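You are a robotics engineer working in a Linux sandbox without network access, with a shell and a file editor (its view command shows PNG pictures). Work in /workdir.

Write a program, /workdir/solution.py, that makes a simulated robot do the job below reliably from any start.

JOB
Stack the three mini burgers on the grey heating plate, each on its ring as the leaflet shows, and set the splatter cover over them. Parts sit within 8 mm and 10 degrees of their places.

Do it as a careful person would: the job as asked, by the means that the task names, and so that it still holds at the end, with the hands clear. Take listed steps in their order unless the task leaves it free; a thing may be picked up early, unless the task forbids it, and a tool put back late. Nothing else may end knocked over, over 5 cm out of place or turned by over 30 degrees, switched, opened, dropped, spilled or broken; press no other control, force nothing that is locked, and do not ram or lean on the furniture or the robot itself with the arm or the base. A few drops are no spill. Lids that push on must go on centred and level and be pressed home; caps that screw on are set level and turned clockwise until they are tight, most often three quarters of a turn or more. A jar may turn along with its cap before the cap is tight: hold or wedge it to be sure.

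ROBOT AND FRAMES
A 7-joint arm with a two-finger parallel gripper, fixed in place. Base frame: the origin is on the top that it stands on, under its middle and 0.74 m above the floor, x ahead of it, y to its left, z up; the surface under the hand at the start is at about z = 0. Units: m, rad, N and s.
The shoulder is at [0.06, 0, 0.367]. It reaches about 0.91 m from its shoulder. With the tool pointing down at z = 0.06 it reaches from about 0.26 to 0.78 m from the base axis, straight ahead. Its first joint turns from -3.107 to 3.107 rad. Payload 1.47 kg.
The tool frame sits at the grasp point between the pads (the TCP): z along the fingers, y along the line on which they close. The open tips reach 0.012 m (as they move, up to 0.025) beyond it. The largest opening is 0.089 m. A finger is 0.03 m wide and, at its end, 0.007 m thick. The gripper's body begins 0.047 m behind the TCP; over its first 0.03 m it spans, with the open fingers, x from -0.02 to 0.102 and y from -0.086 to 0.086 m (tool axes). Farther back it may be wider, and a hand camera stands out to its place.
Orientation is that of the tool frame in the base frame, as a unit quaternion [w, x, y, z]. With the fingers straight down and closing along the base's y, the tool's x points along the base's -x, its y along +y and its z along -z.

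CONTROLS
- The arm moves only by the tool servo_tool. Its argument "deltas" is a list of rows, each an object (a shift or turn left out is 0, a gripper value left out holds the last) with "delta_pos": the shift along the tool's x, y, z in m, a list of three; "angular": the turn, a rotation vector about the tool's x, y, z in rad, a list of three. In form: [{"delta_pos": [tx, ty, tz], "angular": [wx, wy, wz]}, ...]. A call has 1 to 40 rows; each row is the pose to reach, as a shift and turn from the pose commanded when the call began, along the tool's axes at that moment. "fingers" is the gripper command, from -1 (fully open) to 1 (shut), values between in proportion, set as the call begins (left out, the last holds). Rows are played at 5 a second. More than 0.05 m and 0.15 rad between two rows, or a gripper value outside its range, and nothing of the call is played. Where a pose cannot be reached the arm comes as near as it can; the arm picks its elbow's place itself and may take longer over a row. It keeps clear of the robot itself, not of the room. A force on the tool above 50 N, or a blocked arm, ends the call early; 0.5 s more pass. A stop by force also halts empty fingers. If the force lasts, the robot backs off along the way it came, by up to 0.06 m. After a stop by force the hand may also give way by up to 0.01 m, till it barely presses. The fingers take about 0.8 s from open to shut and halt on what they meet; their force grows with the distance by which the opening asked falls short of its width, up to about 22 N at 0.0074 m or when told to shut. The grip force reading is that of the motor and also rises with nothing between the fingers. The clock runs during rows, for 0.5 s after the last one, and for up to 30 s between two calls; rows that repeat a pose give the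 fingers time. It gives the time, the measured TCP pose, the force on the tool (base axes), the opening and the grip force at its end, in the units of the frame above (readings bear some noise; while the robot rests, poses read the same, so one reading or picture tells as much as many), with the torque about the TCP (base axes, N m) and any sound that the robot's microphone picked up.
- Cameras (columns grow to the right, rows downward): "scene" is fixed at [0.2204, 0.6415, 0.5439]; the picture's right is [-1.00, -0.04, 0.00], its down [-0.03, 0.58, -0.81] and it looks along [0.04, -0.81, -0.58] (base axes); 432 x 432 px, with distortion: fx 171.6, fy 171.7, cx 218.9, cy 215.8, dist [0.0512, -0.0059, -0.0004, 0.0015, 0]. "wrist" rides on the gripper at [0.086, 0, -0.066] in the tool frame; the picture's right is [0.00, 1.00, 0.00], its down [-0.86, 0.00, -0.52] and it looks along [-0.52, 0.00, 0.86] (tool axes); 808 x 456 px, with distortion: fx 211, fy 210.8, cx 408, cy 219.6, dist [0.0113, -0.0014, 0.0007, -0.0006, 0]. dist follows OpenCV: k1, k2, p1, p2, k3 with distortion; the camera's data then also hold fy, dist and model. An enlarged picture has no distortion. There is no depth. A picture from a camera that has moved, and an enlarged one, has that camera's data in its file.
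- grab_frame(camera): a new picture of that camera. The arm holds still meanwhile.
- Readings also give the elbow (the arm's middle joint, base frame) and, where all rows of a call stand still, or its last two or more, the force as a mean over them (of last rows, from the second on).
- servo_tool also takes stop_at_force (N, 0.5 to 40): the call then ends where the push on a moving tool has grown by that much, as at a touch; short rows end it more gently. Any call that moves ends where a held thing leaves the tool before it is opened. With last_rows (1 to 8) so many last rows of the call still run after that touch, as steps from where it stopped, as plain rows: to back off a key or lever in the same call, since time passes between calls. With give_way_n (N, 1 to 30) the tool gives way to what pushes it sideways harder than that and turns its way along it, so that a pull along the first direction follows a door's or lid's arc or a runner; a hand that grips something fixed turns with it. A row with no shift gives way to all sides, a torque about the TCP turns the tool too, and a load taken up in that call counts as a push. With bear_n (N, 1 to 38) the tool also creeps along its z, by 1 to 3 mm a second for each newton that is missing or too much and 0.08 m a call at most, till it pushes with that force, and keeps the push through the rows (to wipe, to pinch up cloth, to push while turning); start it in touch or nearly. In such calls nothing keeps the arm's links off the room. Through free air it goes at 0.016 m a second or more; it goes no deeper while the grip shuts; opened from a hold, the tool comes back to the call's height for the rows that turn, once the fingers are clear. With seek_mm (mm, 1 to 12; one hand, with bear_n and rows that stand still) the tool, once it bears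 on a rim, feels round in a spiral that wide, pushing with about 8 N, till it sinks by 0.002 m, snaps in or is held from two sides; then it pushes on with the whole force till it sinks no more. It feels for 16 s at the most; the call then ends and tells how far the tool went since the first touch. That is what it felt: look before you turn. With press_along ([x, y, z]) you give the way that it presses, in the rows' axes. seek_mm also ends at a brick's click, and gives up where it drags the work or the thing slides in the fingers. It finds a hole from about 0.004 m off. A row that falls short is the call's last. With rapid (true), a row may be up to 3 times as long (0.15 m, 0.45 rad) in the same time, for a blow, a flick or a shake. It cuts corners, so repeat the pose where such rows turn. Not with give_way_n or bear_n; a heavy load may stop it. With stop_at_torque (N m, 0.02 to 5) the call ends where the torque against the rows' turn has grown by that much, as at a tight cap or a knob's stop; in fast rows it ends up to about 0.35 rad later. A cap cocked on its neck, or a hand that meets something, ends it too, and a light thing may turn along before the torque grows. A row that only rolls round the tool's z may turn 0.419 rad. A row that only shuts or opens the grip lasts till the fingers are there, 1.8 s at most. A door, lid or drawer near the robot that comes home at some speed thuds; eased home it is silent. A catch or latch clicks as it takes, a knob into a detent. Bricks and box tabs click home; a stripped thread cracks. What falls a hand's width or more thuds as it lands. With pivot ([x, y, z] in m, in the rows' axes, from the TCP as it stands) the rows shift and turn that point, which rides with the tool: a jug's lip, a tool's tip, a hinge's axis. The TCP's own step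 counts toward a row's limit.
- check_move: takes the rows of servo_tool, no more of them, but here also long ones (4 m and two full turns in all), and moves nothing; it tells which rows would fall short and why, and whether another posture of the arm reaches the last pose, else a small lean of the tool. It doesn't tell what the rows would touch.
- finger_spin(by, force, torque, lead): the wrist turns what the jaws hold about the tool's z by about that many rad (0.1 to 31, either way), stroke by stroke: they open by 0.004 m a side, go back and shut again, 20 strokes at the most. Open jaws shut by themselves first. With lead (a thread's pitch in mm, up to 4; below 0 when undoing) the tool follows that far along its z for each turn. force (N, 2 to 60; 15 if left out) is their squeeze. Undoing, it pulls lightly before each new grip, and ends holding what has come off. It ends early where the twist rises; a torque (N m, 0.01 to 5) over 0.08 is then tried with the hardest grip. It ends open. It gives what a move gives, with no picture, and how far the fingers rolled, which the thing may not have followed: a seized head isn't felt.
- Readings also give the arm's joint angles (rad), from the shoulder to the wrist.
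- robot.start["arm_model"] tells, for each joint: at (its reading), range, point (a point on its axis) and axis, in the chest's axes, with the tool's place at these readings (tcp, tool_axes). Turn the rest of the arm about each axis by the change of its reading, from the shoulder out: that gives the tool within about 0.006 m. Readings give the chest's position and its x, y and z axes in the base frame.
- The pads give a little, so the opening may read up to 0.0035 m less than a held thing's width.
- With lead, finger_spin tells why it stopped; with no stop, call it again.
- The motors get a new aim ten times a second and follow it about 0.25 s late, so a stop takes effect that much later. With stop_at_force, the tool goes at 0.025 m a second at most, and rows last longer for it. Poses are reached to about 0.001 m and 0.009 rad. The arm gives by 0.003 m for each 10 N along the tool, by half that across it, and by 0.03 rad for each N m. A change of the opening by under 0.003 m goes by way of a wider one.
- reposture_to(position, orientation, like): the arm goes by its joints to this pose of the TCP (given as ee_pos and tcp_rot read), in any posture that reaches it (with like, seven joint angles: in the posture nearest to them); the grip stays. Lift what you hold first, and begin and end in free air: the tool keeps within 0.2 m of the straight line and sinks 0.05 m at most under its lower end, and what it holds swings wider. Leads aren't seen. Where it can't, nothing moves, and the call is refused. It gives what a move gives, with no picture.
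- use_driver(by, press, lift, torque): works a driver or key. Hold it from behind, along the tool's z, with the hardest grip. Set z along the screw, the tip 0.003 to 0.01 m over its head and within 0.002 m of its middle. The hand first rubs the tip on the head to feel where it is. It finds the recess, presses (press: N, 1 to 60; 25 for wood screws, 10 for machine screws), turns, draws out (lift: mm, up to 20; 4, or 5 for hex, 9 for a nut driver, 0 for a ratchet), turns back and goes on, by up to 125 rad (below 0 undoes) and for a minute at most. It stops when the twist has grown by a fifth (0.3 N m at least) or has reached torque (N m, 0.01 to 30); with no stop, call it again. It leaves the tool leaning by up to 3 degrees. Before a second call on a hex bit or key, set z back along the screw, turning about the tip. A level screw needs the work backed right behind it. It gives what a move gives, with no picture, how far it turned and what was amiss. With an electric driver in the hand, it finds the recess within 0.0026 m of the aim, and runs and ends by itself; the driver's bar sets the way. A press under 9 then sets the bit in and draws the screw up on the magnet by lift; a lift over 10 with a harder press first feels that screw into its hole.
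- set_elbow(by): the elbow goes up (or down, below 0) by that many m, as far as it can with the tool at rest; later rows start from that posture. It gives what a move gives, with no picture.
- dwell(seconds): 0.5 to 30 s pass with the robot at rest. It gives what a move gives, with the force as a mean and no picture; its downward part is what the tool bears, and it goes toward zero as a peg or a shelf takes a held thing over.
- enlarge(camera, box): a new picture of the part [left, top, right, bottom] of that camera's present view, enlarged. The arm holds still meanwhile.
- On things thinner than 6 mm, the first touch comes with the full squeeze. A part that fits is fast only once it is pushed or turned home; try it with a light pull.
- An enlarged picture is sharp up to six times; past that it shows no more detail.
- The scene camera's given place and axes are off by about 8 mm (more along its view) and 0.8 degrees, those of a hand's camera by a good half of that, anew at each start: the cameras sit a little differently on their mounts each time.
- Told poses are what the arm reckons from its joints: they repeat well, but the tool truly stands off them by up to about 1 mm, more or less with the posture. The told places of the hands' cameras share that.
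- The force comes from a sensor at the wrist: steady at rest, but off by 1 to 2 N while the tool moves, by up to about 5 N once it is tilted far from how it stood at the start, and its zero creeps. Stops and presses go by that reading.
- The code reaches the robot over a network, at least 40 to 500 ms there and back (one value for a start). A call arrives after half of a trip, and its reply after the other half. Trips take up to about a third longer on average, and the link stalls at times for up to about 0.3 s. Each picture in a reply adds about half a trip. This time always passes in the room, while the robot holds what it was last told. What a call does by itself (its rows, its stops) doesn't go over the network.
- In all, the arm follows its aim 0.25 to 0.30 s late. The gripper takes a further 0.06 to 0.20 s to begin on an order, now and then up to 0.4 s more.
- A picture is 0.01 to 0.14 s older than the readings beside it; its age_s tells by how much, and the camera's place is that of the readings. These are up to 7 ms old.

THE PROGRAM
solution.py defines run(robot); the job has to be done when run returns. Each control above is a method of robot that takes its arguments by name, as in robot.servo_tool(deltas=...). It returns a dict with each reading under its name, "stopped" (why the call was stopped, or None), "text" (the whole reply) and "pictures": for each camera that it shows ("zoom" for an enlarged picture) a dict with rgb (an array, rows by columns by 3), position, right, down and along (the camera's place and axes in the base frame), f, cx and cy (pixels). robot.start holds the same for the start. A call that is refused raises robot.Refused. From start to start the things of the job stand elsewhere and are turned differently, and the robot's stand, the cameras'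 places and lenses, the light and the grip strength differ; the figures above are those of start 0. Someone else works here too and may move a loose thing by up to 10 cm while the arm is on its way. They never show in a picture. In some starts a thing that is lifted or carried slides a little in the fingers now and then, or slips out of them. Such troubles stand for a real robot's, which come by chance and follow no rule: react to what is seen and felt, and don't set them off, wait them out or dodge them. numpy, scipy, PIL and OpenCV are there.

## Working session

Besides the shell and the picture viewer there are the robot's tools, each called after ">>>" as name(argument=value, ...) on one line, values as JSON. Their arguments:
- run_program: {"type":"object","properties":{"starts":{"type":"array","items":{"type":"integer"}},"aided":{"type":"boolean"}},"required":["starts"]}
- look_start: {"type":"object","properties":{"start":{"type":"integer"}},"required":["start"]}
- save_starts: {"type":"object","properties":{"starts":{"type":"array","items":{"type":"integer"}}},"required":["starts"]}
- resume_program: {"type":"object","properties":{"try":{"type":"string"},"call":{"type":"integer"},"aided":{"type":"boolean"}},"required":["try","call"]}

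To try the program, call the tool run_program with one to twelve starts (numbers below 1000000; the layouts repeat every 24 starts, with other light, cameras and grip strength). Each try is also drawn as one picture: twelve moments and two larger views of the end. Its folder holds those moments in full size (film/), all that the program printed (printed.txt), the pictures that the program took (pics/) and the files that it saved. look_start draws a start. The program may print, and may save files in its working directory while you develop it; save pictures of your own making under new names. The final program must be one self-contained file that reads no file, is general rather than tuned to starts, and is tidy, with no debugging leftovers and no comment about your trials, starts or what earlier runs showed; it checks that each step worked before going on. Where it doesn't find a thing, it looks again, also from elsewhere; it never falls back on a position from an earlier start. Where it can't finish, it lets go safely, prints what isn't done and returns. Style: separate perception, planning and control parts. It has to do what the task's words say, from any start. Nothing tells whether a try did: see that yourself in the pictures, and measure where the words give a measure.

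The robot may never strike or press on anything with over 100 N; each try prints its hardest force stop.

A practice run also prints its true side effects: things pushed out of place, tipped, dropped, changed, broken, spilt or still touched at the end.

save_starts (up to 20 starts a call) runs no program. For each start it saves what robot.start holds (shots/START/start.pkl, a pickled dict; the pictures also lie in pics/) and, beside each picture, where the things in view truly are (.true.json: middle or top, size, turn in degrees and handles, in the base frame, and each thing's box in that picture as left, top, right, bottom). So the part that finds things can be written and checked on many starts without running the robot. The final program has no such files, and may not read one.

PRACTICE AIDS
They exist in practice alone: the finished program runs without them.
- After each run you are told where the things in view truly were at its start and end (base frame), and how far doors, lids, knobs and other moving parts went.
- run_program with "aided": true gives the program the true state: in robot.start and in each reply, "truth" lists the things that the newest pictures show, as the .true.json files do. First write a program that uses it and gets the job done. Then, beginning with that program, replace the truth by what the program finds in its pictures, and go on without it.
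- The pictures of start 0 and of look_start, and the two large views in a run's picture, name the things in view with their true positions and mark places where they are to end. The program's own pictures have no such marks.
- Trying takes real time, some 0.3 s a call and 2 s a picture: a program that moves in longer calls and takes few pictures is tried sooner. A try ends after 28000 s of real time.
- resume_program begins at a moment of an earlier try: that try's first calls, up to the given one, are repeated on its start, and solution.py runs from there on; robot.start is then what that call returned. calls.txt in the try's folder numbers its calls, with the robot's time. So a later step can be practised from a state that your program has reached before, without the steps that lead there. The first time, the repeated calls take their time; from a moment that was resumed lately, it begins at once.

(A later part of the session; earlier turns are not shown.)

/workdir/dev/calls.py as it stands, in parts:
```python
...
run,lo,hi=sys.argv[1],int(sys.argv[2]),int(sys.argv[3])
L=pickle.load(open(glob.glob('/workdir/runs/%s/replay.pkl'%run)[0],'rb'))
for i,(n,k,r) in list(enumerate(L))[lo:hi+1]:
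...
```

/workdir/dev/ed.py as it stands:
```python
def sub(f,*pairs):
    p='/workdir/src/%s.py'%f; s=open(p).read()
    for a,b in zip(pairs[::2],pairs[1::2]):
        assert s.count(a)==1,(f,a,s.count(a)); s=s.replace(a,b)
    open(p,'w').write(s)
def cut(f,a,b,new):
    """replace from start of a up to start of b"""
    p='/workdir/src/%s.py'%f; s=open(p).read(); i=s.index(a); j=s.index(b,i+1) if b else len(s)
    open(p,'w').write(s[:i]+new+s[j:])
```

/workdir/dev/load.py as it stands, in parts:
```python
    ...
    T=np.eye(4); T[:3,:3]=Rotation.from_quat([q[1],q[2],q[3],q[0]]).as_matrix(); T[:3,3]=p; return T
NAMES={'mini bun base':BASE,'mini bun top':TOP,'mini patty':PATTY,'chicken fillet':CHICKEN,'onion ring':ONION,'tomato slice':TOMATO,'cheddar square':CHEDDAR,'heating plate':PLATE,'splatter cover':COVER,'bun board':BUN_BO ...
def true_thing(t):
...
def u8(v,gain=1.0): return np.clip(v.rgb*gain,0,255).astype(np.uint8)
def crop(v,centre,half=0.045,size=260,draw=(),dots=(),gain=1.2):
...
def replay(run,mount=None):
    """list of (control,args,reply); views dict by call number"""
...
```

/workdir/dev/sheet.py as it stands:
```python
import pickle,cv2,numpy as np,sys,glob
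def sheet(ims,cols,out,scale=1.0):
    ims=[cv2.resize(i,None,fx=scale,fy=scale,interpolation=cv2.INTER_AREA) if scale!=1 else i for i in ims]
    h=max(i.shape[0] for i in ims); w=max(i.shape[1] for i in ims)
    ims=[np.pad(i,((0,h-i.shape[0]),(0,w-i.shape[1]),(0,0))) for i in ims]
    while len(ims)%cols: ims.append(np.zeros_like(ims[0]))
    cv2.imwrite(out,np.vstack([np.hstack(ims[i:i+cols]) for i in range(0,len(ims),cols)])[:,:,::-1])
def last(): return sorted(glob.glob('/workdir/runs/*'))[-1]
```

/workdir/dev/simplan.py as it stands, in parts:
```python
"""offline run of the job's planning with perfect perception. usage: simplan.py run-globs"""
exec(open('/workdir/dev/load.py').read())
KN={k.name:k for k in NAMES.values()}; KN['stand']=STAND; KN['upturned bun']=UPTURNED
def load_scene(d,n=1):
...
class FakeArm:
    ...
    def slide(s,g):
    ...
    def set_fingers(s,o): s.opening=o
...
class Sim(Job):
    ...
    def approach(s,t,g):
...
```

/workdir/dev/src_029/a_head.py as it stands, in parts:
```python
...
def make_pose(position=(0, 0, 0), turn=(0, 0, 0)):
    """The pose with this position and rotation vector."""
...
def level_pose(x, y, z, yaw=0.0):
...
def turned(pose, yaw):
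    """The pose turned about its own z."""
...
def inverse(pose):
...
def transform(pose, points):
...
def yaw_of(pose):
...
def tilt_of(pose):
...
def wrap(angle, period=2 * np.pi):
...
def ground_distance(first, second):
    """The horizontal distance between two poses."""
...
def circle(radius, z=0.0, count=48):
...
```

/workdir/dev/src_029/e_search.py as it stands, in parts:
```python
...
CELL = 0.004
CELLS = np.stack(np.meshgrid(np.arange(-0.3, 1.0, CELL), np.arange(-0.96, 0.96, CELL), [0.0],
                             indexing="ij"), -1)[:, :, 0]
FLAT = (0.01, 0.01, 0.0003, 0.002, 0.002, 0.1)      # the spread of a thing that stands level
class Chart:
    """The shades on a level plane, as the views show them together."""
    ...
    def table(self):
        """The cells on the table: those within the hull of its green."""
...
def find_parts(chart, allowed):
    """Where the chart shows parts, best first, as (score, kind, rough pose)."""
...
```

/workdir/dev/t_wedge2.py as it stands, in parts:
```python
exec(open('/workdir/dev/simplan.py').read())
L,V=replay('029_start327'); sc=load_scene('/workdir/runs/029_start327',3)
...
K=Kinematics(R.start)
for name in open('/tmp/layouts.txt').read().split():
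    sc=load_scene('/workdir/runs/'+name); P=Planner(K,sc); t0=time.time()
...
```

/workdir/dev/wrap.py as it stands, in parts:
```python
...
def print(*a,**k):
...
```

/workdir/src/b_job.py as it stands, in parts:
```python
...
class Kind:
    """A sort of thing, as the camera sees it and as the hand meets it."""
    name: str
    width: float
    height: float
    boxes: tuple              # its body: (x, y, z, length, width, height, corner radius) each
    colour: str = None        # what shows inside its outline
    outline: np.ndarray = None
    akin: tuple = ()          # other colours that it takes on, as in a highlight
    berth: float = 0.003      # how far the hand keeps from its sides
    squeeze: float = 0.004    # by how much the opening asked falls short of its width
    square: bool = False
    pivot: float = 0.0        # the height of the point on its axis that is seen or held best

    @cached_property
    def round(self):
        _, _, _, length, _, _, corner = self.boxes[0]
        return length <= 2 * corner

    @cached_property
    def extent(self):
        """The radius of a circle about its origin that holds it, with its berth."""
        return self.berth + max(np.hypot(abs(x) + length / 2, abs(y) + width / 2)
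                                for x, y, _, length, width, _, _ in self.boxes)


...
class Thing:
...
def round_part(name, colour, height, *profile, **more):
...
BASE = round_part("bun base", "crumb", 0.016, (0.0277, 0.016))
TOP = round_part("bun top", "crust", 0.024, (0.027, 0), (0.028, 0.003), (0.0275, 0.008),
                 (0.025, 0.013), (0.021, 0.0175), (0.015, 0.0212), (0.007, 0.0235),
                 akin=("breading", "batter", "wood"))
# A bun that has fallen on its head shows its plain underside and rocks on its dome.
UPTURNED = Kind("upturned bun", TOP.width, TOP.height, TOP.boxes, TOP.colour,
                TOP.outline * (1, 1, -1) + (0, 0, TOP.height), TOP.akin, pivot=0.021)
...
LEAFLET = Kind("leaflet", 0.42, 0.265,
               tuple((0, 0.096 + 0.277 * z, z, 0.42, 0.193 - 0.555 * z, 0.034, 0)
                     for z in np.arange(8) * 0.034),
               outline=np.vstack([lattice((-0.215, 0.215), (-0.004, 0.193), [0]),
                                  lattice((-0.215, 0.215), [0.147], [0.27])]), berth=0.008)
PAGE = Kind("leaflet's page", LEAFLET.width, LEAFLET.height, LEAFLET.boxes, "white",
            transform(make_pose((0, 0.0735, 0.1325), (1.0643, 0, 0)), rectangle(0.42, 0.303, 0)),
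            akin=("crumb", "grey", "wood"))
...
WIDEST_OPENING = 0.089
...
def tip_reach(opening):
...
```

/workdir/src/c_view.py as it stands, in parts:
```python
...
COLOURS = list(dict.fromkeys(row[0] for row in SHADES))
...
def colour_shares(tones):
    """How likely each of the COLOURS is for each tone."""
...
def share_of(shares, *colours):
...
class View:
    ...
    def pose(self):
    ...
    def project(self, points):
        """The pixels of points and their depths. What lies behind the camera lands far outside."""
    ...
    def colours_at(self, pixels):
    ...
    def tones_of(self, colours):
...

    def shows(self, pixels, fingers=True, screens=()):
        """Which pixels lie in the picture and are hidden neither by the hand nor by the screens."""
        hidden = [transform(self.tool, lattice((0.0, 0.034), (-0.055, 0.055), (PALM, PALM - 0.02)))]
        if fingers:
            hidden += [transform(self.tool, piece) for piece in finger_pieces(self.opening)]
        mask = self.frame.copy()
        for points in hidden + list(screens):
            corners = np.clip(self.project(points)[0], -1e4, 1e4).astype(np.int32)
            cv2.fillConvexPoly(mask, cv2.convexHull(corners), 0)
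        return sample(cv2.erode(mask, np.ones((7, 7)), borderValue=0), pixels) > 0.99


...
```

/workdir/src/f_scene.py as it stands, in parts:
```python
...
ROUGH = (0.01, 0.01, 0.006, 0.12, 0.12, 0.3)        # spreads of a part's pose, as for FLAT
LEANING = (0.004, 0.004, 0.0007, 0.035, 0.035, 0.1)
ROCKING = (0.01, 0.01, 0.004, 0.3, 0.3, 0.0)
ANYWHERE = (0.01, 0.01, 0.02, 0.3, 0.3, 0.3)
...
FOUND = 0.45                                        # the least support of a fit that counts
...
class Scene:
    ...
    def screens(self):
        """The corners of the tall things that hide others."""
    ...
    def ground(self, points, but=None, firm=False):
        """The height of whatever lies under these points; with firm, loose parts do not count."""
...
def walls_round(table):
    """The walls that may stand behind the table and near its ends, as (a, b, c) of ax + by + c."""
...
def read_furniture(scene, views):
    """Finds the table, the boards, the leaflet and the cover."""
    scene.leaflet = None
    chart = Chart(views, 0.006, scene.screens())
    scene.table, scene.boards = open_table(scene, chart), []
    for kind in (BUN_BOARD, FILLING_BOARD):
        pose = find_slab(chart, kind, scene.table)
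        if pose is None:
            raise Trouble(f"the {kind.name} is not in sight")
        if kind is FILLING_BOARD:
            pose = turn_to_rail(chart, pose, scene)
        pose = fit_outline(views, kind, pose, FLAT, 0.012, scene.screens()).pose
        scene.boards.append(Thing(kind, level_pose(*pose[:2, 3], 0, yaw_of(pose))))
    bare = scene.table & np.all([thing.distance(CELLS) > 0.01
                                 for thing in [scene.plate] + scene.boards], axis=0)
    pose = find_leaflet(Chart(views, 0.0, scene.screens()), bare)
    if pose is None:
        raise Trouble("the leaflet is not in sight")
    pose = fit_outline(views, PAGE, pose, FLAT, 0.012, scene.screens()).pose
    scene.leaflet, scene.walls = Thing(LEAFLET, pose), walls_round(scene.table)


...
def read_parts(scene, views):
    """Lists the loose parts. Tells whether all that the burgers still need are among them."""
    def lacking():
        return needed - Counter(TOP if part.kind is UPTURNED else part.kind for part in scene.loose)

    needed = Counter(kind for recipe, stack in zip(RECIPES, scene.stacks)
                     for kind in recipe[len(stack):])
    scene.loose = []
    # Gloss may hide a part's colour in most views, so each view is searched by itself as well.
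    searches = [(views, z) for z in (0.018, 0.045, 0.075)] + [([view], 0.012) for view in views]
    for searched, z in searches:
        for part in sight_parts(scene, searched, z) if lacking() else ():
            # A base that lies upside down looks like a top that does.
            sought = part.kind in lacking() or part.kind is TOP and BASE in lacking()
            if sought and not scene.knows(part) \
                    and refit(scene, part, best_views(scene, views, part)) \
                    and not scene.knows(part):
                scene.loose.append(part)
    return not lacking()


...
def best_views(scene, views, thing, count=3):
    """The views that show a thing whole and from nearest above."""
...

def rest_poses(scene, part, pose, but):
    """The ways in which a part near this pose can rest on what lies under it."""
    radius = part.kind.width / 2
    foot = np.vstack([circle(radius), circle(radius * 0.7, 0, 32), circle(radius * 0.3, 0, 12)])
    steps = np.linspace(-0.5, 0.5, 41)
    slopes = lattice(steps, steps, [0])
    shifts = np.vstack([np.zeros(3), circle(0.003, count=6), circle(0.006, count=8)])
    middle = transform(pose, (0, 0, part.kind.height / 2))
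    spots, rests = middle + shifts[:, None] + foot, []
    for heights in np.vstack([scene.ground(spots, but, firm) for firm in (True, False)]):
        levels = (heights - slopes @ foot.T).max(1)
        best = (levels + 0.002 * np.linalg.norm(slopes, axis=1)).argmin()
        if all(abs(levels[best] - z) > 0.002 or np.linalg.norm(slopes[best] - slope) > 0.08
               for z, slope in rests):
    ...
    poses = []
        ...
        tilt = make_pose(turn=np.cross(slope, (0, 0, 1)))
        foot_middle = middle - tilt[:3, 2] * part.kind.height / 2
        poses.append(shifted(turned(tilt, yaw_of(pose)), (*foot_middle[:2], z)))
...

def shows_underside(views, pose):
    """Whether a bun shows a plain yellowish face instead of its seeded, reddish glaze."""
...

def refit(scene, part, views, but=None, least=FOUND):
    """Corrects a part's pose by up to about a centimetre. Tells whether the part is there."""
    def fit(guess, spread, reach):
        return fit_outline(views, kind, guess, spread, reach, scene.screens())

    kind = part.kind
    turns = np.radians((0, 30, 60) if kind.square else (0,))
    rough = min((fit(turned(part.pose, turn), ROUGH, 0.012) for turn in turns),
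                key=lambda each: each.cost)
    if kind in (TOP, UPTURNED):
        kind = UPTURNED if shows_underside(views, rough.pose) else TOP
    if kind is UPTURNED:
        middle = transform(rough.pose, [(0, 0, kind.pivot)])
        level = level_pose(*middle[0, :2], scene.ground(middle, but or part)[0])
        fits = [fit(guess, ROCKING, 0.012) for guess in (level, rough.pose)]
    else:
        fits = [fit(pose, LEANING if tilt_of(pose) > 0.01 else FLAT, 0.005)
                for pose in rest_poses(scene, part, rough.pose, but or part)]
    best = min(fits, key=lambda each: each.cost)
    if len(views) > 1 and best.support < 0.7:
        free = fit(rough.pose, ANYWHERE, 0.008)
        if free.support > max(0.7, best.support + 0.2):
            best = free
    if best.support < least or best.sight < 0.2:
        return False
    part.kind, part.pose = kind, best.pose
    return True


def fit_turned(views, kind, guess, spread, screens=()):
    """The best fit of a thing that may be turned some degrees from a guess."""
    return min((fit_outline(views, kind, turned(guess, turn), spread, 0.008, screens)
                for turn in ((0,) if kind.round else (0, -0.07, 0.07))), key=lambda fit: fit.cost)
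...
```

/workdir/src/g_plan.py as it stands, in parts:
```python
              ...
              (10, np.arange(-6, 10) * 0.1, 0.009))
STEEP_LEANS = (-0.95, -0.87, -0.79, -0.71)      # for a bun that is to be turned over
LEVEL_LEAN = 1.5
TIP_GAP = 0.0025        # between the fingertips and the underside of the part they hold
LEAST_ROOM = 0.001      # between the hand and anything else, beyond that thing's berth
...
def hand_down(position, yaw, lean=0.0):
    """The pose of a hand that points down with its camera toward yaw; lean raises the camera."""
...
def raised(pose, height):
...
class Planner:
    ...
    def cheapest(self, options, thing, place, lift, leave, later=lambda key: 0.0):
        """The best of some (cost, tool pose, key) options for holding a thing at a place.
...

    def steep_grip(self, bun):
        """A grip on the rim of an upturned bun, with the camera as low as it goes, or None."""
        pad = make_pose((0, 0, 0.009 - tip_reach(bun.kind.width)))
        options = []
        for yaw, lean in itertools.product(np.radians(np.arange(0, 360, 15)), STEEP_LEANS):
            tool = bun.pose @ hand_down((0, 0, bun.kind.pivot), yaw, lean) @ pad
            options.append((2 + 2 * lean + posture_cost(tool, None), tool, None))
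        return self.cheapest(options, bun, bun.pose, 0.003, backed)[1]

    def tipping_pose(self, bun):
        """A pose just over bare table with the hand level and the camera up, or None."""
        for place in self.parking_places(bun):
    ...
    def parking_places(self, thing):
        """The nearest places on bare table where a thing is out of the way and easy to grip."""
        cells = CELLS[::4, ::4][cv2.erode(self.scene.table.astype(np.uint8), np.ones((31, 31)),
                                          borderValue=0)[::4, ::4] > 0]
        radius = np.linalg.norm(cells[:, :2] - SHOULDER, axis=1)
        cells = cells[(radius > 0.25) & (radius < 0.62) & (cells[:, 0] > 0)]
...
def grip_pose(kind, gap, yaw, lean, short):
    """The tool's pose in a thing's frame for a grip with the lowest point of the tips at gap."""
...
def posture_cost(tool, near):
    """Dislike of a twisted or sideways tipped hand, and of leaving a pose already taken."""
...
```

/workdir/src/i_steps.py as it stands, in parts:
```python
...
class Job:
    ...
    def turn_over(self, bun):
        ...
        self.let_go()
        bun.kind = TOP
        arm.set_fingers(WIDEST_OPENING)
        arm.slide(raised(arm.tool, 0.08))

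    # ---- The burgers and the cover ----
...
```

View /workdir/pics/v.png

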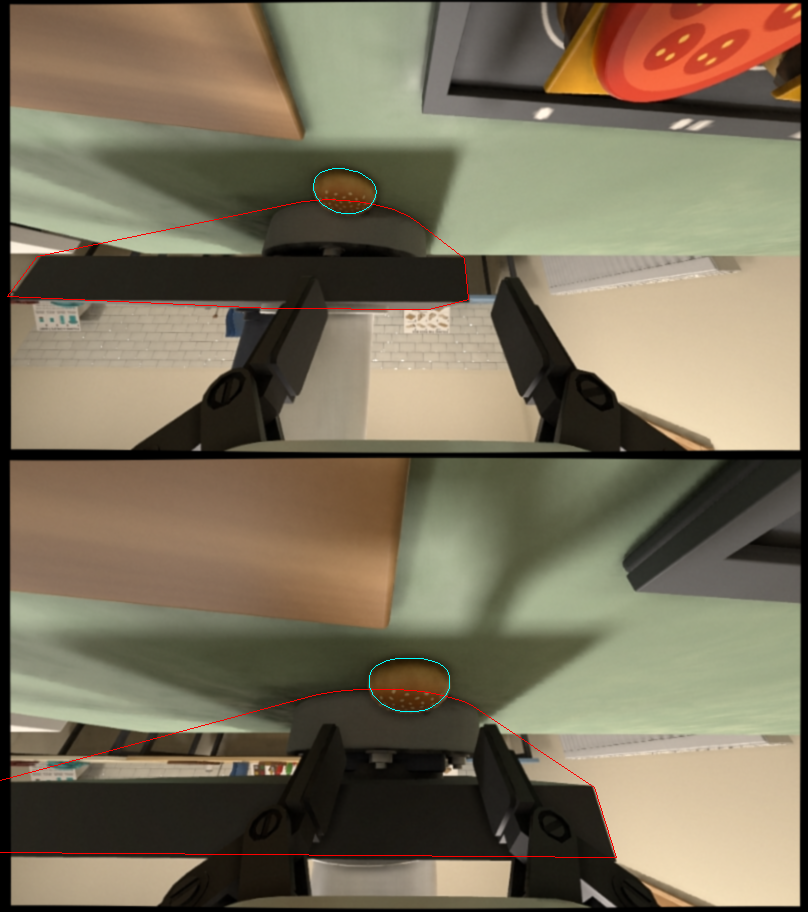

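```bash
cd /workdir && python - <<'E'
import cv2,numpy as np
a=[cv2.imread('runs/033_start%d/film.png'%s)[600:] for s in (312,319)]
cv2.imwrite('pics/v.png',np.vstack(a))
E
sed -n 10,28p runs/033_start312/dev.txt | cut -c1-170; sed -n 16,24p runs/033_start319/dev.txt | cut -c1-170
```

```text
 109.0 SURVEY 15 plate at [ 0.273  -0.2008  0.0065] tilt 0 ERR [-0.  -0.8 -0.5] true tilt 0 yawerr -0.1 mount [-0.001  -0.0043  0.0047] [-0.0089  0.0011  0.0009]
 109.0 TILTS [(' top', 169, [0.457, 0.073, 0.011])]
 119.1 #67 find bun base 1 True at [0.524  0.2682 0.0078] tilt 0 ERR [ 0.   0.2 -0.2] true tilt 0 sup 1.00 sight 1.00
 123.3 #70 find bun base 1 True at [0.5239 0.2682 0.0076] tilt 0 ERR [-0.1  0.2 -0.4] true tilt 0 sup 1.00 sight 1.00
 123.3 #70 find bun base 2 True at [0.5238 0.2682 0.0075] tilt 0 ERR [-0.2  0.2 -0.5] true tilt 0 sup 1.00 sight 1.00
 123.3 grip twist -0.00 lean 0.00 in hand [ 0.  -0.  24.2]
 123.3 UPTURN bun base lean -0.67
 134.6 squeeze 0.0514 0.0516 1.5
 146.9 let go twist -1.34 [ 1.15  1.19 -0.18  1.56 -1.2   1.47  2.71] [-0.6, -0.9, 0.5]
 218.9 SURVEY 15 plate at [ 0.2729 -0.2009  0.0065] tilt 0 ERR [-0.1 -0.9 -0.5] true tilt 0 yawerr -0.1 mount [-0.001  -0.0043  0.0047] [-0.0089  0.0011  0.0009]
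 218.9 TILTS [('base', 124, [0.531, 0.258, 0.064]), (' top', 169, [0.457, 0.073, 0.011])]
 230.5 #123 find upturned bun 1 True at [0.4576 0.0726 0.011 ] tilt 9 ERR [ 0.6 -0.4  0. ] true tilt 169 sup 1.00 sight 1.00
 234.8 #126 find upturned bun 1 True at [0.4586 0.0731 0.0109] tilt 9 ERR [ 1.6  0.1 -0.1] true tilt 169 sup 0.95 sight 1.00
 234.8 #126 find upturned bun 2 True at [0.4571 0.073  0.0093] tilt 9 ERR [ 0.1  0.  -1.7] true tilt 169 sup 0.98 sight 1.00
 234.8 grip twist 0.10 lean 0.00 in hand [ 0.  -0.  30.9]
 246.2 squeeze 0.0520 0.0528 1.2
 248.7 REFUSED reposture_to it found no way there; nothing moved
 272.3 let go twist -2.26 [ 0.55  1.33 -0.02  1.21 -0.56  2.01  2.82] [-2.0, -0.3, 0.0]
 275.2 #152 TURNED [0.422 0.039 0.   ]
 112.6 UPTURN bun base lean -0.50
 117.1 REFUSED reposture_to it found no way there; nothing moved
 123.3 #75 STOP servo_tool stopped in row 2: the arm was blocked (arm near the robot's body); the commanded pose is now the measured one None [-0.1, 0.1, 0.2]
 130.8 squeeze 0.0514 0.0516 1.2
 131.8 REFUSED reposture_to it found no way there; nothing moved
 134.8 REFUSED reposture_to it found no way there; nothing moved
 138.2 REFUSED reposture_to it found no way there; nothing moved
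 152.1 let go twist -1.47 [ 1.7   1.35 -0.12  1.22 -1.16  1.61  2.56] [-0.9, 1.0, 0.7]
 222.1 SURVEY 14 plate at [0.3289 0.1136 0.0065] tilt 0 ERR [ 0.9  0.6 -0.5] true tilt 0 yawerr -0.5 mount [ 0.     -0.003  -0.0005] [-0.0067  0.0101  0.0039]
```

View /workdir/pics/v.png

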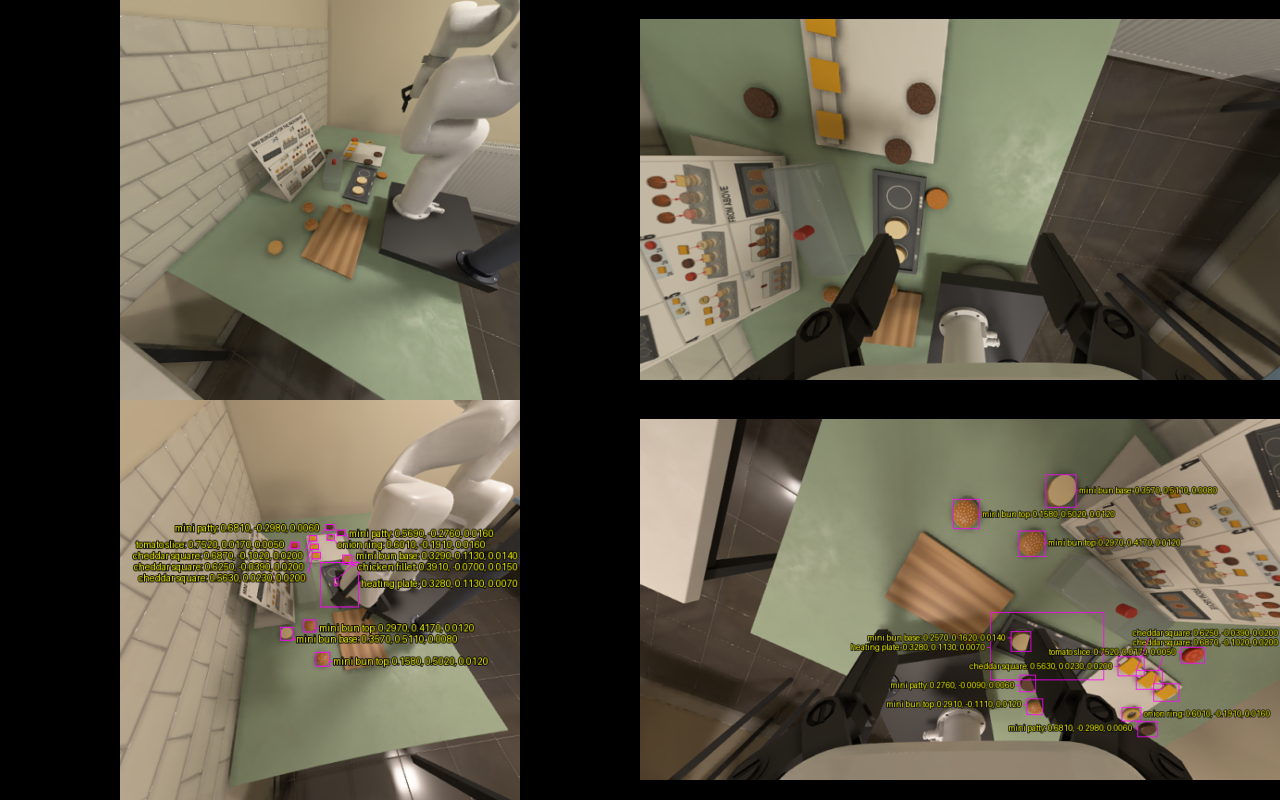

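```bash
cd /workdir && cat > /tmp/t8.py <<'E'
exec(open('/workdir/dev/simplan.py').read())
L,V=replay('033_start319'); sc=load_scene('/workdir/runs/033_start319',3)
ids=[i for i in V.ids if 100<i<140]; print(ids)
views=[V[i] for i in ids]; p=np.array([.357,.511,.016]); ims=[]
cell=np.unravel_index(np.linalg.norm(CELLS[...,:2]-p[:2],axis=-1).argmin(),CELLS.shape[:2]); print('table',sc.table[cell])
for v in views:
    pts=circle(0.015)+p; px=v.project(pts)[0][None]; sh=v.shows(px,screens=sc.screens()).mean()
    if v.shows(px).mean()>0.3:
        t=v.tones_of(v.colours_at(px))[0]; s=colour_shares(t).mean(0); print(v.n,'shown',sh,np.median(t,0),COLOURS[s.argmax()],s.max().round(2),share_of(s,'crumb')); ims.append(crop(v,p,0.07,200))
print([(round(s,2),k.name,q[:2,3]) for s,k,q in find_parts(Chart(views,0.018,sc.screens()),sc.table) if np.linalg.norm(q[:2,3]-p[:2])<0.08])
t=Thing(BASE,level_pose(.357,.511,0)); print(refit(sc,t,best_views(sc,views,t)),t.pose[:3,3])
cv2.imwrite('/workdir/pics/v.png',np.hstack(ims)[...,::-1])
E
python /tmp/t8.py
```

```text
[103, 105, 107, 109, 111, 114, 116, 118, 120, 123, 125, 127, 130, 132, 134, 136, 138]
table True
103 shown 0.0 [0.2261 0.106  0.0525] crumb 1.0 0.99884146
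105 shown 0.0 [0.2045 0.082  0.2139] crumb 1.0 0.9995653
107 shown 0.0 [0.1934 0.0728 0.2214] crumb 0.71 0.7131167
114 shown 0.0 [0.1945 0.0817 0.234 ] crumb 1.0 0.99937814
125 shown 0.0 [0.2048 0.0847 0.1126] crumb 1.0 0.99894077
127 shown 0.0 [0.19   0.0653 0.3613] crumb 1.0 0.99983793
130 shown 0.0 [0.218  0.0965 0.0723] crumb 1.0 0.99925065
136 shown 0.0 [ 0.1469 -0.0836  0.2605] white 0.59 0.40908626
138 shown 0.0 [0.2096 0.0848 0.1357] crumb 0.75 0.7539664
[]
False [0.357 0.511 0.   ]
```

```bash
cd /workdir && cat > /tmp/t9.py <<'E'
exec(open('/workdir/dev/simplan.py').read())
L,V=replay('033_start319')
for n in (1,2,3,4):
    sc=load_scene('/workdir/runs/033_start319',n); print(sc.leaflet.pose[:3,3],np.degrees(yaw_of(sc.leaflet.pose)))
print([(t['name'],t['centre'],t['yaw']) for i in V.ids[:5] for t in L[i][2]['truth'] if 'leaf' in t['name']][:1])
ims=[]
for i in (103,105):
    v=V[i]; im=u8(v,1.2).copy()
    for P,col in zip(sc.screens(),((255,0,0),(0,255,255))):
        cv2.polylines(im,[cv2.convexHull(np.clip(v.project(P)[0],-1e4,1e4).astype(np.int32))],True,col,1)
    ims.append(im)
cv2.imwrite('/workdir/pics/v.png',np.vstack(ims)[...,::-1])
E
python /tmp/t9.py
```

```text
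[0.5114 0.2984 0.001 ] -44.92443504560099
[0.5114 0.2985 0.0011] -44.92590208350178
[0.4549 0.3636 0.0001] -47.15703185015059
[0.4537 0.3581 0.0006] -45.37245551454292
[]
```

View /workdir/pics/v.png

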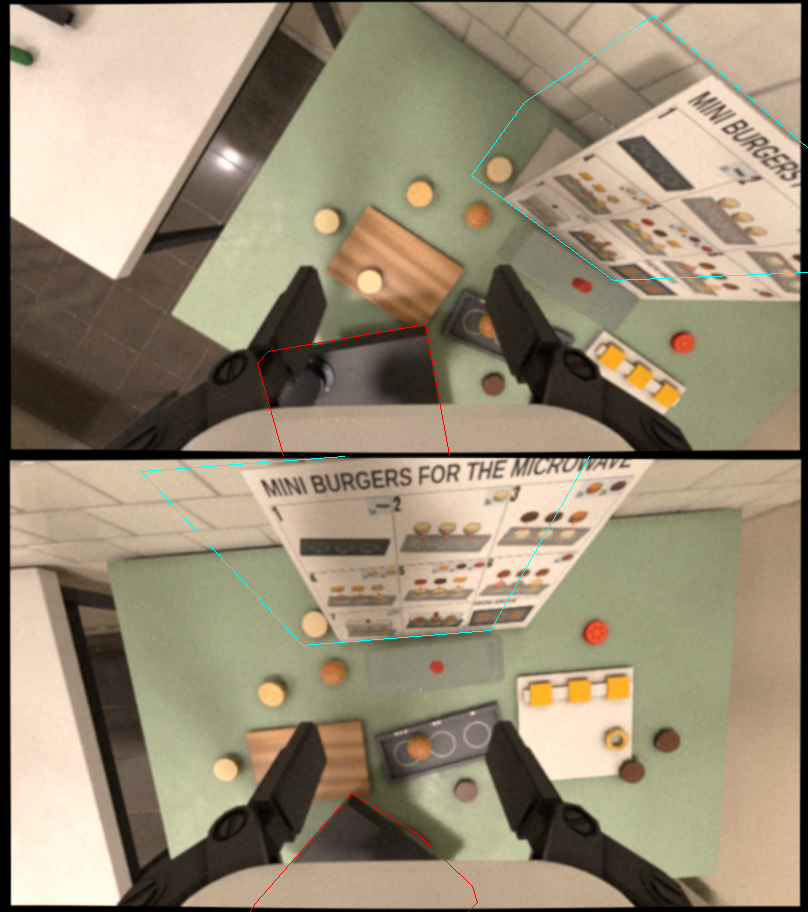

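```bash
cd /workdir && python - <<'E'
exec(open('dev/ed.py').read())
sub('f_scene','''    pose = fit_outline(views, PAGE, pose, FLAT, 0.012, scene.screens()).pose
    scene.leaflet, scene.walls = Thing(LEAFLET, pose), walls_round(scene.table)
''','''    # A pale part beside the leaflet makes its foot seem longer, so it is tried along that line.
    fits = [fit_outline(views, PAGE, pose @ make_pose((shift, 0, 0)), FLAT, 0.012, scene.screens())
            for shift in np.linspace(-0.1, 0.1, 11)]
    scene.leaflet = Thing(LEAFLET, min(fits, key=lambda fit: fit.cost).pose)
    scene.walls = walls_round(scene.table)
''')
sub('c_view','''        for points in hidden + list(screens):
            corners = np.clip(self.project(points)[0], -1e4, 1e4).astype(np.int32)
            cv2.fillConvexPoly(mask, cv2.convexHull(corners), 0)
''','''        for points in filter(len, map(self.part_ahead, hidden + list(screens))):
            corners = np.clip(self.project(points)[0], -1e4, 1e4).astype(np.int32)
            cv2.fillConvexPoly(mask, cv2.convexHull(corners), 0)
''','''    def shows(self, pixels''','''    def part_ahead(self, corners):
        """The corners of that part of a convex body which lies ahead of the camera."""
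        depth = transform(inverse(self.pose), corners)[:, 2:] - 0.02
        ahead = depth[:, 0] > 0
        parts = depth[ahead, None] / (depth[ahead, None] - depth[~ahead])
        cuts = corners[ahead, None] + parts * (corners[~ahead] - corners[ahead, None])
        return np.vstack([corners[ahead], cuts.reshape(-1, 3)])

    def shows(self, pixels''')
E
cat > /tmp/t10.py <<'E'
exec(open('/workdir/dev/simplan.py').read())
_fo=fit_outline; F=[]
def fit_outline(v,k,*a,**kw):
    f=_fo(v,k,*a,**kw)
    if k is PAGE: F.append(f)
    return f
for run,n,lo,hi in [('033_start319',3,100,121)]+[(os.path.basename(l.strip()),1,0,24) for l in open('/tmp/layouts.txt').read().split()]:
    if not os.path.exists('/workdir/runs/%s/replay.pkl'%run): print('no',run); continue
    L,V=replay(run); sc=load_scene('/workdir/runs/'+run,n); old=sc.leaflet.pose
    views=[V[i] for i in V.ids if lo<=i<hi][:9]; out=[]
    for vs in (views[:5],views):
        F.clear(); t0=time.time(); read_furniture(sc,vs); b=min(F,key=lambda f:f.cost)
        far=[f.cost for f in F if ground_distance(f.pose,b.pose)>0.008]
        out.append('d %s %.1f cost %.0f next %.0f sup %.2f t %.1f'%(((inverse(old)@sc.leaflet.pose)[:2,3]*1e3).round(0),np.degrees(yaw_of(inverse(old)@sc.leaflet.pose)),b.cost,min(far),b.support,time.time()-t0))
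    print(run,*out,sep=' | ',flush=True)
E
python /tmp/t10.py
cat > /tmp/t11.py <<'E'
exec(open('/workdir/dev/load.py').read())
S=[]
for run in ('033_start314','033_start315','033_start318'):
    L,V=replay(run); c=[]
    for i in V.ids:
        T=[t for t in L[i][2].get('truth') or [] if t['name']=='mini bun base' and t['tilt']>170]
        if T:
            v=V[i]; p=np.array(T[0]['centre']); px=v.project(p[None])[0]
            if v.shows(px[None])[0,0]: c.append((np.linalg.norm(v.pose[:3,3]-p),i,p))
    c.sort(key=lambda x:x[0]); S.append(([V[i] for d,i,p in c[::2][:6]],c[0][2]))
res=[]
for r0,z1,r2 in itertools.product((.027,.028),(0.003,0.006,0.009,0.012),(.022,.0235,.025,.0265)):
    K=round_part('x','crust',.016,(r0,0),(.028,z1),(r2,.016),akin=TOP.akin)
    res.append((sum(fit_outline(vs,K,level_pose(*p[:2],0),FLAT,0.005).cost for vs,p in S),r0,z1,r2))
for r in sorted(res)[:6]: print(r)
E
python /tmp/t11.py
```

```text
033_start319 | d [86. -3.] 2.2 cost 64 next 94 sup 0.59 t 3.3 | d [86. -3.] 2.2 cost 83 next 104 sup 0.47 t 4.1
028_start216 | d [ 1. -0.] 0.1 cost 56 next 90 sup 0.69 t 3.2 | d [-0.  0.] 0.0 cost 103 next 108 sup 0.71 t 3.8
028_start217 | d [ 0. -1.] 0.1 cost 57 next 85 sup 0.72 t 3.1 | d [ 0. -0.] 0.0 cost 88 next 103 sup 0.66 t 3.7
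028_start218 | d [ 0. -0.] -0.0 cost 59 next 88 sup 0.59 t 2.9 | d [0. 0.] 0.0 cost 82 next 95 sup 0.56 t 3.5
028_start219 | d [-0. -0.] -0.0 cost 56 next 91 sup 0.72 t 2.9 | d [ 0. -0.] -0.0 cost 89 next 99 sup 0.71 t 3.5
028_start220 | d [-0. -0.] -0.0 cost 68 next 98 sup 0.62 t 3.0 | d [-0. -0.] 0.0 cost 105 next 108 sup 0.70 t 3.8
028_start221 | d [0. 0.] -0.1 cost 56 next 82 sup 0.70 t 2.8 | d [-0.  0.] 0.0 cost 67 next 85 sup 0.60 t 3.4
025_start150 | d [ 0. -0.] 0.1 cost 76 next 93 sup 0.69 t 2.8 | d [-0.  0.] 0.0 cost 108 next 112 sup 0.73 t 3.5
024_start127 | d [-0.  0.] -0.0 cost 52 next 88 sup 0.66 t 2.8 | d [-0. -0.] 0.0 cost 69 next 95 sup 0.53 t 3.6
025_start152 | d [ 0. -0.] 0.0 cost 65 next 88 sup 0.70 t 2.5 | d [-0.  0.] 0.0 cost 85 next 98 sup 0.64 t 2.9
025_start153 | d [ 0. -1.] -0.0 cost 57 next 85 sup 0.68 t 2.5 | d [-0. -0.] -0.1 cost 68 next 95 sup 0.59 t 3.1
025_start154 | d [0. 0.] -0.1 cost 80 next 100 sup 0.66 t 3.0 | d [0. 0.] 0.0 cost 99 next 101 sup 0.71 t 3.7
022_start59 | d [ 0. -0.] -0.0 cost 53 next 86 sup 0.67 t 3.0 | d [0. 0.] 0.0 cost 66 next 91 sup 0.62 t 3.6
024_start132 | d [ 0. -0.] -0.1 cost 71 next 96 sup 0.73 t 3.0 | d [-0. -0.] 0.0 cost 89 next 96 sup 0.71 t 3.6
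025_start157 | d [0. 0.] 0.0 cost 66 next 94 sup 0.81 t 2.9 | d [-0. -0.] -0.0 cost 82 next 95 sup 0.74 t 3.7
024_start134 | d [ 0. -0.] 0.0 cost 74 next 101 sup 0.78 t 2.9 | d [0. 0.] 0.0 cost 87 next 104 sup 0.79 t 3.6
025_start159 | d [-0. -0.] -0.0 cost 57 next 89 sup 0.77 t 3.0 | d [-0.  0.] 0.0 cost 69 next 91 sup 0.69 t 3.3
028_start232 | d [-1. -1.] -0.0 cost 74 next 102 sup 0.59 t 2.5 | d [80.  1.] 0.0 cost 117 next 117 sup 0.26 t 3.3
024_start137 | d [ 0. -0.] -0.0 cost 65 next 94 sup 0.74 t 2.8 | d [0. 0.] 0.0 cost 88 next 100 sup 0.73 t 3.6
022_start114 | d [ 0. -0.] 0.0 cost 57 next 86 sup 0.76 t 2.9 | d [0. 0.] 0.0 cost 80 next 94 sup 0.75 t 3.7
025_start163 | d [-0. -1.] -0.1 cost 58 next 89 sup 0.64 t 3.0 | d [-0.  0.] 0.0 cost 91 next 108 sup 0.67 t 3.4
028_start212 | d [-0. -0.] -0.0 cost 60 next 90 sup 0.81 t 2.6 | d [-0.  0.] 0.0 cost 87 next 98 sup 0.77 t 3.3
028_start213 | d [ 0. -0.] 0.0 cost 63 next 91 sup 0.75 t 2.8 | d [-0. -0.] -0.0 cost 81 next 100 sup 0.73 t 3.7
028_start214 | d [-0. -1.] 0.0 cost 59 next 85 sup 0.73 t 3.1 | d [-0. -0.] 0.0 cost 97 next 101 sup 0.75 t 3.7
028_start215 | d [-0. -0.] 0.0 cost 70 next 95 sup 0.79 t 3.1 | d [ 0. -0.] 0.0 cost 72 next 87 sup 0.85 t 3.6
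(86.24654460131667, 0.027, 0.006, 0.0235)
(89.32542222589944, 0.027, 0.006, 0.025)
(90.29233433080807, 0.027, 0.009, 0.0235)
(94.4294503440159, 0.027, 0.009, 0.025)
(96.17143471267569, 0.027, 0.003, 0.025)
(99.88430584550383, 0.027, 0.003, 0.0235)
```

```bash
cd /workdir && python - <<'E'
exec(open('dev/ed.py').read())
sub('f_scene','min(fits, key=lambda fit: fit.cost).pose)\n    scene.walls','max(fits, key=lambda fit: fit.support).pose)\n    scene.walls')
s=open('/tmp/t10.py').read()
s=s.replace('b=min(F,key=lambda f:f.cost)','b=max(F,key=lambda f:f.support)').replace('far=[f.cost','far=[f.support').replace("cost %.0f next %.0f","cost %.0f next %.2f").replace('min(far)','max(far)')
open('/tmp/t10.py','w').write(s)
E
python /tmp/t10.py
```

```text
033_start319 | d [86. -3.] 2.2 cost 69 next 0.29 sup 0.61 t 3.3 | d [86. -3.] 2.2 cost 83 next 0.23 sup 0.47 t 4.2
028_start216 | d [ 1. -0.] 0.1 cost 60 next 0.32 sup 0.69 t 3.2 | d [-0.  0.] 0.0 cost 103 next 0.35 sup 0.71 t 4.0
028_start217 | d [ 0. -1.] 0.1 cost 60 next 0.34 sup 0.72 t 3.3 | d [-0. -0.] 0.0 cost 90 next 0.33 sup 0.66 t 4.0
028_start218 | d [ 0. -0.] -0.0 cost 59 next 0.31 sup 0.59 t 3.0 | d [ 0. -0.] 0.0 cost 83 next 0.29 sup 0.56 t 3.9
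028_start219 | d [-0. -0.] -0.0 cost 56 next 0.38 sup 0.72 t 3.3 | d [ 0. -0.] -0.0 cost 89 next 0.37 sup 0.71 t 4.1
028_start220 | d [-0. -0.] -0.0 cost 68 next 0.32 sup 0.62 t 3.4 | d [-0. -0.] 0.0 cost 105 next 0.36 sup 0.70 t 4.1
028_start221 | d [ 0. -0.] 0.0 cost 58 next 0.41 sup 0.71 t 3.0 | d [-0.  0.] 0.0 cost 71 next 0.40 sup 0.62 t 3.5
025_start150 | d [ 0. -0.] 0.1 cost 76 next 0.34 sup 0.69 t 2.8 | d [0. 0.] -0.0 cost 111 next 0.40 sup 0.73 t 3.5
024_start127 | d [-0.  0.] -0.0 cost 52 next 0.32 sup 0.66 t 2.6 | d [-0. -0.] 0.0 cost 73 next 0.25 sup 0.53 t 3.0
025_start152 | d [ 0. -0.] 0.0 cost 70 next 0.34 sup 0.71 t 2.5 | d [-0.  0.] 0.0 cost 85 next 0.37 sup 0.64 t 3.3
025_start153 | d [ 0. -1.] -0.0 cost 59 next 0.37 sup 0.69 t 3.0 | d [-0. -0.] -0.1 cost 68 next 0.29 sup 0.59 t 3.8
025_start154 | d [1. 0.] -0.1 cost 85 next 0.39 sup 0.70 t 3.1 | d [-0.  0.] 0.0 cost 101 next 0.37 sup 0.71 t 3.4
022_start59 | d [ 0. -0.] -0.0 cost 57 next 0.35 sup 0.67 t 2.7 | d [0. 0.] 0.0 cost 66 next 0.36 sup 0.62 t 3.2
024_start132 | d [0. 0.] -0.1 cost 77 next 0.39 sup 0.76 t 2.8 | d [-0. -0.] 0.0 cost 92 next 0.40 sup 0.72 t 3.5
025_start157 | d [0. 0.] 0.0 cost 66 next 0.46 sup 0.81 t 2.9 | d [-0. -0.] -0.0 cost 82 next 0.45 sup 0.74 t 3.9
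024_start134 | d [0. 0.] 0.0 cost 77 next 0.43 sup 0.80 t 3.0 | d [-0.  0.] 0.0 cost 90 next 0.43 sup 0.79 t 3.5
025_start159 | d [-0. -0.] -0.0 cost 57 next 0.42 sup 0.77 t 2.7 | d [-0.  0.] -0.0 cost 74 next 0.39 sup 0.70 t 3.3
028_start232 | d [-1. -1.] -0.1 cost 80 next 0.28 sup 0.60 t 2.7 | d [-0.  0.] -0.0 cost 129 next 0.32 sup 0.60 t 3.6
024_start137 | d [ 0. -0.] -0.0 cost 65 next 0.39 sup 0.74 t 2.9 | d [-0.  0.] 0.0 cost 90 next 0.38 sup 0.73 t 3.6
022_start114 | d [ 0. -0.] 0.0 cost 57 next 0.40 sup 0.76 t 2.8 | d [ 0. -0.] 0.0 cost 82 next 0.40 sup 0.75 t 3.3
025_start163 | d [-0. -1.] -0.1 cost 60 next 0.35 sup 0.64 t 2.6 | d [-0.  0.] 0.0 cost 95 next 0.41 sup 0.67 t 3.1
028_start212 | d [-0. -0.] -0.0 cost 60 next 0.42 sup 0.81 t 2.7 | d [0. 0.] 0.0 cost 90 next 0.40 sup 0.77 t 3.3
028_start213 | d [ 0. -0.] 0.0 cost 70 next 0.35 sup 0.75 t 3.1 | d [-0. -0.] -0.0 cost 87 next 0.39 sup 0.73 t 4.2
028_start214 | d [-0. -1.] 0.0 cost 59 next 0.45 sup 0.73 t 3.5 | d [-0. -0.] 0.0 cost 97 next 0.41 sup 0.75 t 4.4
028_start215 | d [-0. -0.] 0.0 cost 70 next 0.47 sup 0.79 t 3.7 | d [ 0. -0.] 0.0 cost 72 next 0.52 sup 0.85 t 4.2
```

```bash
cd /workdir && grep -n "UPTURNED" src/*.py dev/wrap.py dev/simplan.py | cut -c1-170
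```

```text
src/b_job.py:71:UPTURNED = Kind("upturned bun", TOP.width, TOP.height, TOP.boxes, TOP.colour,
src/f_scene.py:158:        return needed - Counter(TOP if part.kind is UPTURNED else part.kind for part in scene.loose)
src/f_scene.py:272:    if kind in (TOP, UPTURNED):
src/f_scene.py:273:        kind = UPTURNED if shows_underside(views, rough.pose) else TOP
src/f_scene.py:274:    if kind is UPTURNED:
src/g_plan.py:260:        elif kind is UPTURNED:
src/i_steps.py:374:        return [part for part in self.scene.loose if part.kind is UPTURNED]
dev/wrap.py:27:    T=[t for t in _STATE['truth'] or [] if _NM.get(t['name']) is (TOP if kind is UPTURNED else kind)]
dev/simplan.py:3:KN={k.name:k for k in NAMES.values()}; KN['stand']=STAND; KN['upturned bun']=UPTURNED
dev/simplan.py:9:        if t.kind in PARTS+(UPTURNED,): sc.loose.append(t)
```

```bash
cd /workdir && python - <<'E'
exec(open('dev/ed.py').read())
sub('b_job','''    pivot: float = 0.0        # the height of the point on its axis that is seen or held best
''','''    pivot: float = 0.0        # the height of the point on its axis that is seen or held best
    upright: "Kind" = None    # what it is, if this is how a bun looks upside down
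''')
cut('b_job','# A bun that has fallen','PATTY = ','''# Upside down, both halves of a bun show a plain crust. The top then rocks on its dome.
UPTURNED_BASE = round_part("upturned bun base", TOP.colour, BASE.height, (0.027, 0), (0.028, 0.006),
                           (0.024, 0.016), akin=TOP.akin, upright=BASE)
UPTURNED_TOP = Kind("upturned bun top", TOP.width, TOP.height, TOP.boxes, TOP.colour,
                    TOP.outline * (1, 1, -1) + (0, 0, TOP.height), TOP.akin, pivot=0.021,
                    upright=TOP)
''')
sub('f_scene','Counter(TOP if part.kind is UPTURNED else part.kind for part in scene.loose)','Counter(part.kind.upright or part.kind for part in scene.loose)',
'''            # A base that lies upside down looks like a top that does.
''','''            # A base that lies upside down has the colour of a top.
''')
cut('f_scene','def refit','def fit_turned','''def refit(scene, part, views, but=None, least=FOUND):
    """Corrects a part's pose by up to about a centimetre. Tells whether the part is there."""
    def fit(kind, guess, spread, reach):
        return fit_outline(views, kind, guess, spread, reach, scene.screens())

    def fits_at_rest(kind):
        if kind is not UPTURNED_TOP:
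            return [fit(kind, pose, LEANING if tilt_of(pose) > 0.01 else FLAT, 0.005)
                    for pose in rest_poses(scene, kind, rough, but or part)]
        middle = transform(rough, [(0, 0, kind.pivot)])
        level = level_pose(*middle[0, :2], scene.ground(middle, but or part)[0])
        return [fit(kind, guess, ROCKING, 0.012) for guess in (level, rough)]

    turns = np.radians((0, 30, 60) if part.kind.square else (0,))
    rough = min((fit(part.kind, turned(part.pose, turn), ROUGH, 0.012) for turn in turns),
                key=lambda each: each.cost).pose
    kinds = [part.kind]
    if part.kind.colour == TOP.colour:
        kinds = [UPTURNED_TOP, UPTURNED_BASE] if shows_underside(views, rough) else [TOP]
    kind, best = min(((kind, each) for kind in kinds for each in fits_at_rest(kind)),
                     key=lambda pair: pair[1].cost)
    if len(views) > 1 and best.support < 0.7:
        free = fit(kind, rough, ANYWHERE, 0.008)
        if free.support > max(0.7, best.support + 0.2):
            best = free
    if best.support < least or best.sight < 0.2:
        return False
    part.kind, part.pose = kind, best.pose
    return True


''')
sub('f_scene','def rest_poses(scene, part, pose, but):','def rest_poses(scene, kind, pose, but):','    radius = part.kind.width / 2\n    foot','    radius = kind.width / 2\n    foot',
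'middle = transform(pose, (0, 0, part.kind.height / 2))','middle = transform(pose, (0, 0, kind.height / 2))','tilt[:3, 2] * part.kind.height / 2','tilt[:3, 2] * kind.height / 2')
sub('g_plan','elif kind is UPTURNED:','elif kind is UPTURNED_TOP:',
'STEEP_LEANS = (-0.95, -0.87, -0.79, -0.71)      # for a bun that is to be turned over\nLEVEL_LEAN = 1.5',
'''# A bun is turned over by gripping it at a steep lean and swinging the hand level the other way.
STEEP_LEANS = {UPTURNED_TOP: (-0.95, -0.87, -0.79, -0.71), UPTURNED_BASE: (-0.79, -0.71, -0.63)}
LEVEL_LEAN = 1.5''')
cut('g_plan','    def steep_grip','    def tipping_pose','''    def steep_grip(self, bun):
        """A grip on the rim of an upturned bun, with the camera as low as it goes, or None."""
        kind, options = bun.kind, []
        pad = make_pose((0, 0, 0.009 - tip_reach(kind.width)))
        for yaw, lean in itertools.product(np.radians(np.arange(0, 360, 15)), STEEP_LEANS[kind]):
            tool = bun.pose @ (hand_down((0, 0, kind.pivot), yaw, lean) @ pad if kind.pivot
                               else grip_pose(kind, LEAST_ROOM, yaw, lean, 0.0))
            options.append((2 + 2 * lean + posture_cost(tool, None), tool, None))
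        return self.cheapest(options, bun, bun.pose, 0.003, backed)[1]

''')
sub('g_plan','''        cells = CELLS[::4, ::4][cv2.erode(self.scene.table.astype(np.uint8), np.ones((31, 31)),
                                          borderValue=0)[::4, ::4] > 0]
''','''        inland = cv2.distanceTransform(self.scene.table.astype(np.uint8), cv2.DIST_L2, 5) * CELL
        cells = CELLS[::4, ::4][inland[::4, ::4] > max(0.12, thing.kind.extent)]
''')
sub('i_steps','if part.kind is UPTURNED]','if part.kind.upright]','''        bun.kind = TOP
        arm.set_fingers(WIDEST_OPENING)
        arm.slide(raised(arm.tool, 0.08))
''','''        bun.kind = bun.kind.upright
        arm.set_fingers(WIDEST_OPENING)
        arm.slide(raised(arm.tool, 0.08))
        self.approach(bun, None)
''')
import re
for f,a,b in (('dev/wrap.py','(TOP if kind is UPTURNED else kind)','(kind.upright or kind)'),('dev/simplan.py',"KN['upturned bun']=UPTURNED","KN['upturned bun']=KN['upturned bun top']=UPTURNED_TOP; KN['upturned bun base']=UPTURNED_BASE"),('dev/simplan.py','PARTS+(UPTURNED,)','PARTS+(UPTURNED_TOP,UPTURNED_BASE)')):
    s=open(f).read(); assert a in s; open(f,'w').write(s.replace(a,b))
E
cat > /tmp/t12.py <<'E'
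exec(open('/workdir/dev/simplan.py').read())
# classification of every upturned bun in single views and in the survey's best three
from collections import Counter
C=Counter()
for run in sys.argv[1:]:
    L,V=replay(run); sc=load_scene('/workdir/runs/'+run,1); sc.loose=[]
    n=0
    for i in V.ids:
        for t in L[i][2].get('truth') or []:
            if 'mini bun' in t['name'] and t['tilt']>160 and t['centre'][2]<0.03:
                v=V[i]; p=np.array(t['centre']); d=np.linalg.norm(v.pose[:3,3]-p)
                if d>0.5 or not v.shows(v.project(circle(.03)+p)[0][None],screens=sc.screens()).all() or np.linalg.norm(v.tool[:3,3]-p)<0.04: continue
                n+=1
                if d>0.3 and n%3: continue
                q=Thing(TOP,level_pose(p[0]+.003,p[1]-.002,0)); r=refit(sc,q,[v]); e=np.linalg.norm(transform(q.pose,(0,0,q.kind.height/2))-p)
                C[t['name'][-4:],'near' if d<0.3 else 'far',r and q.kind.name,e<0.004]+=1
        V.pop(i,None)
for k in sorted(C,key=str): print(k,C[k])
E
(python /tmp/t12.py 033_start314 033_start315 033_start313 > /tmp/o1 &  python /tmp/t12.py 033_start318 033_start316 033_start317 > /tmp/o2; wait; cat /tmp/o1; echo; cat /tmp/o2)
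```

```text
(' top', 'far', 'upturned bun base', np.False_) 1
(' top', 'far', 'upturned bun top', np.True_) 1
(' top', 'near', 'upturned bun top', np.True_) 15
('base', 'far', 'upturned bun base', np.True_) 13
('base', 'far', 'upturned bun top', np.False_) 2
('base', 'near', 'upturned bun base', np.True_) 1

(' top', 'far', 'upturned bun top', np.False_) 1
(' top', 'far', 'upturned bun top', np.True_) 2
(' top', 'near', 'bun top', np.False_) 1
(' top', 'near', 'upturned bun top', np.True_) 9
('base', 'far', 'bun top', np.False_) 2
('base', 'far', 'upturned bun base', np.True_) 5
('base', 'far', 'upturned bun top', np.False_) 2
('base', 'far', False, np.False_) 1
('base', 'near', 'bun top', np.True_) 1
('base', 'near', 'upturned bun base', np.True_) 2
```

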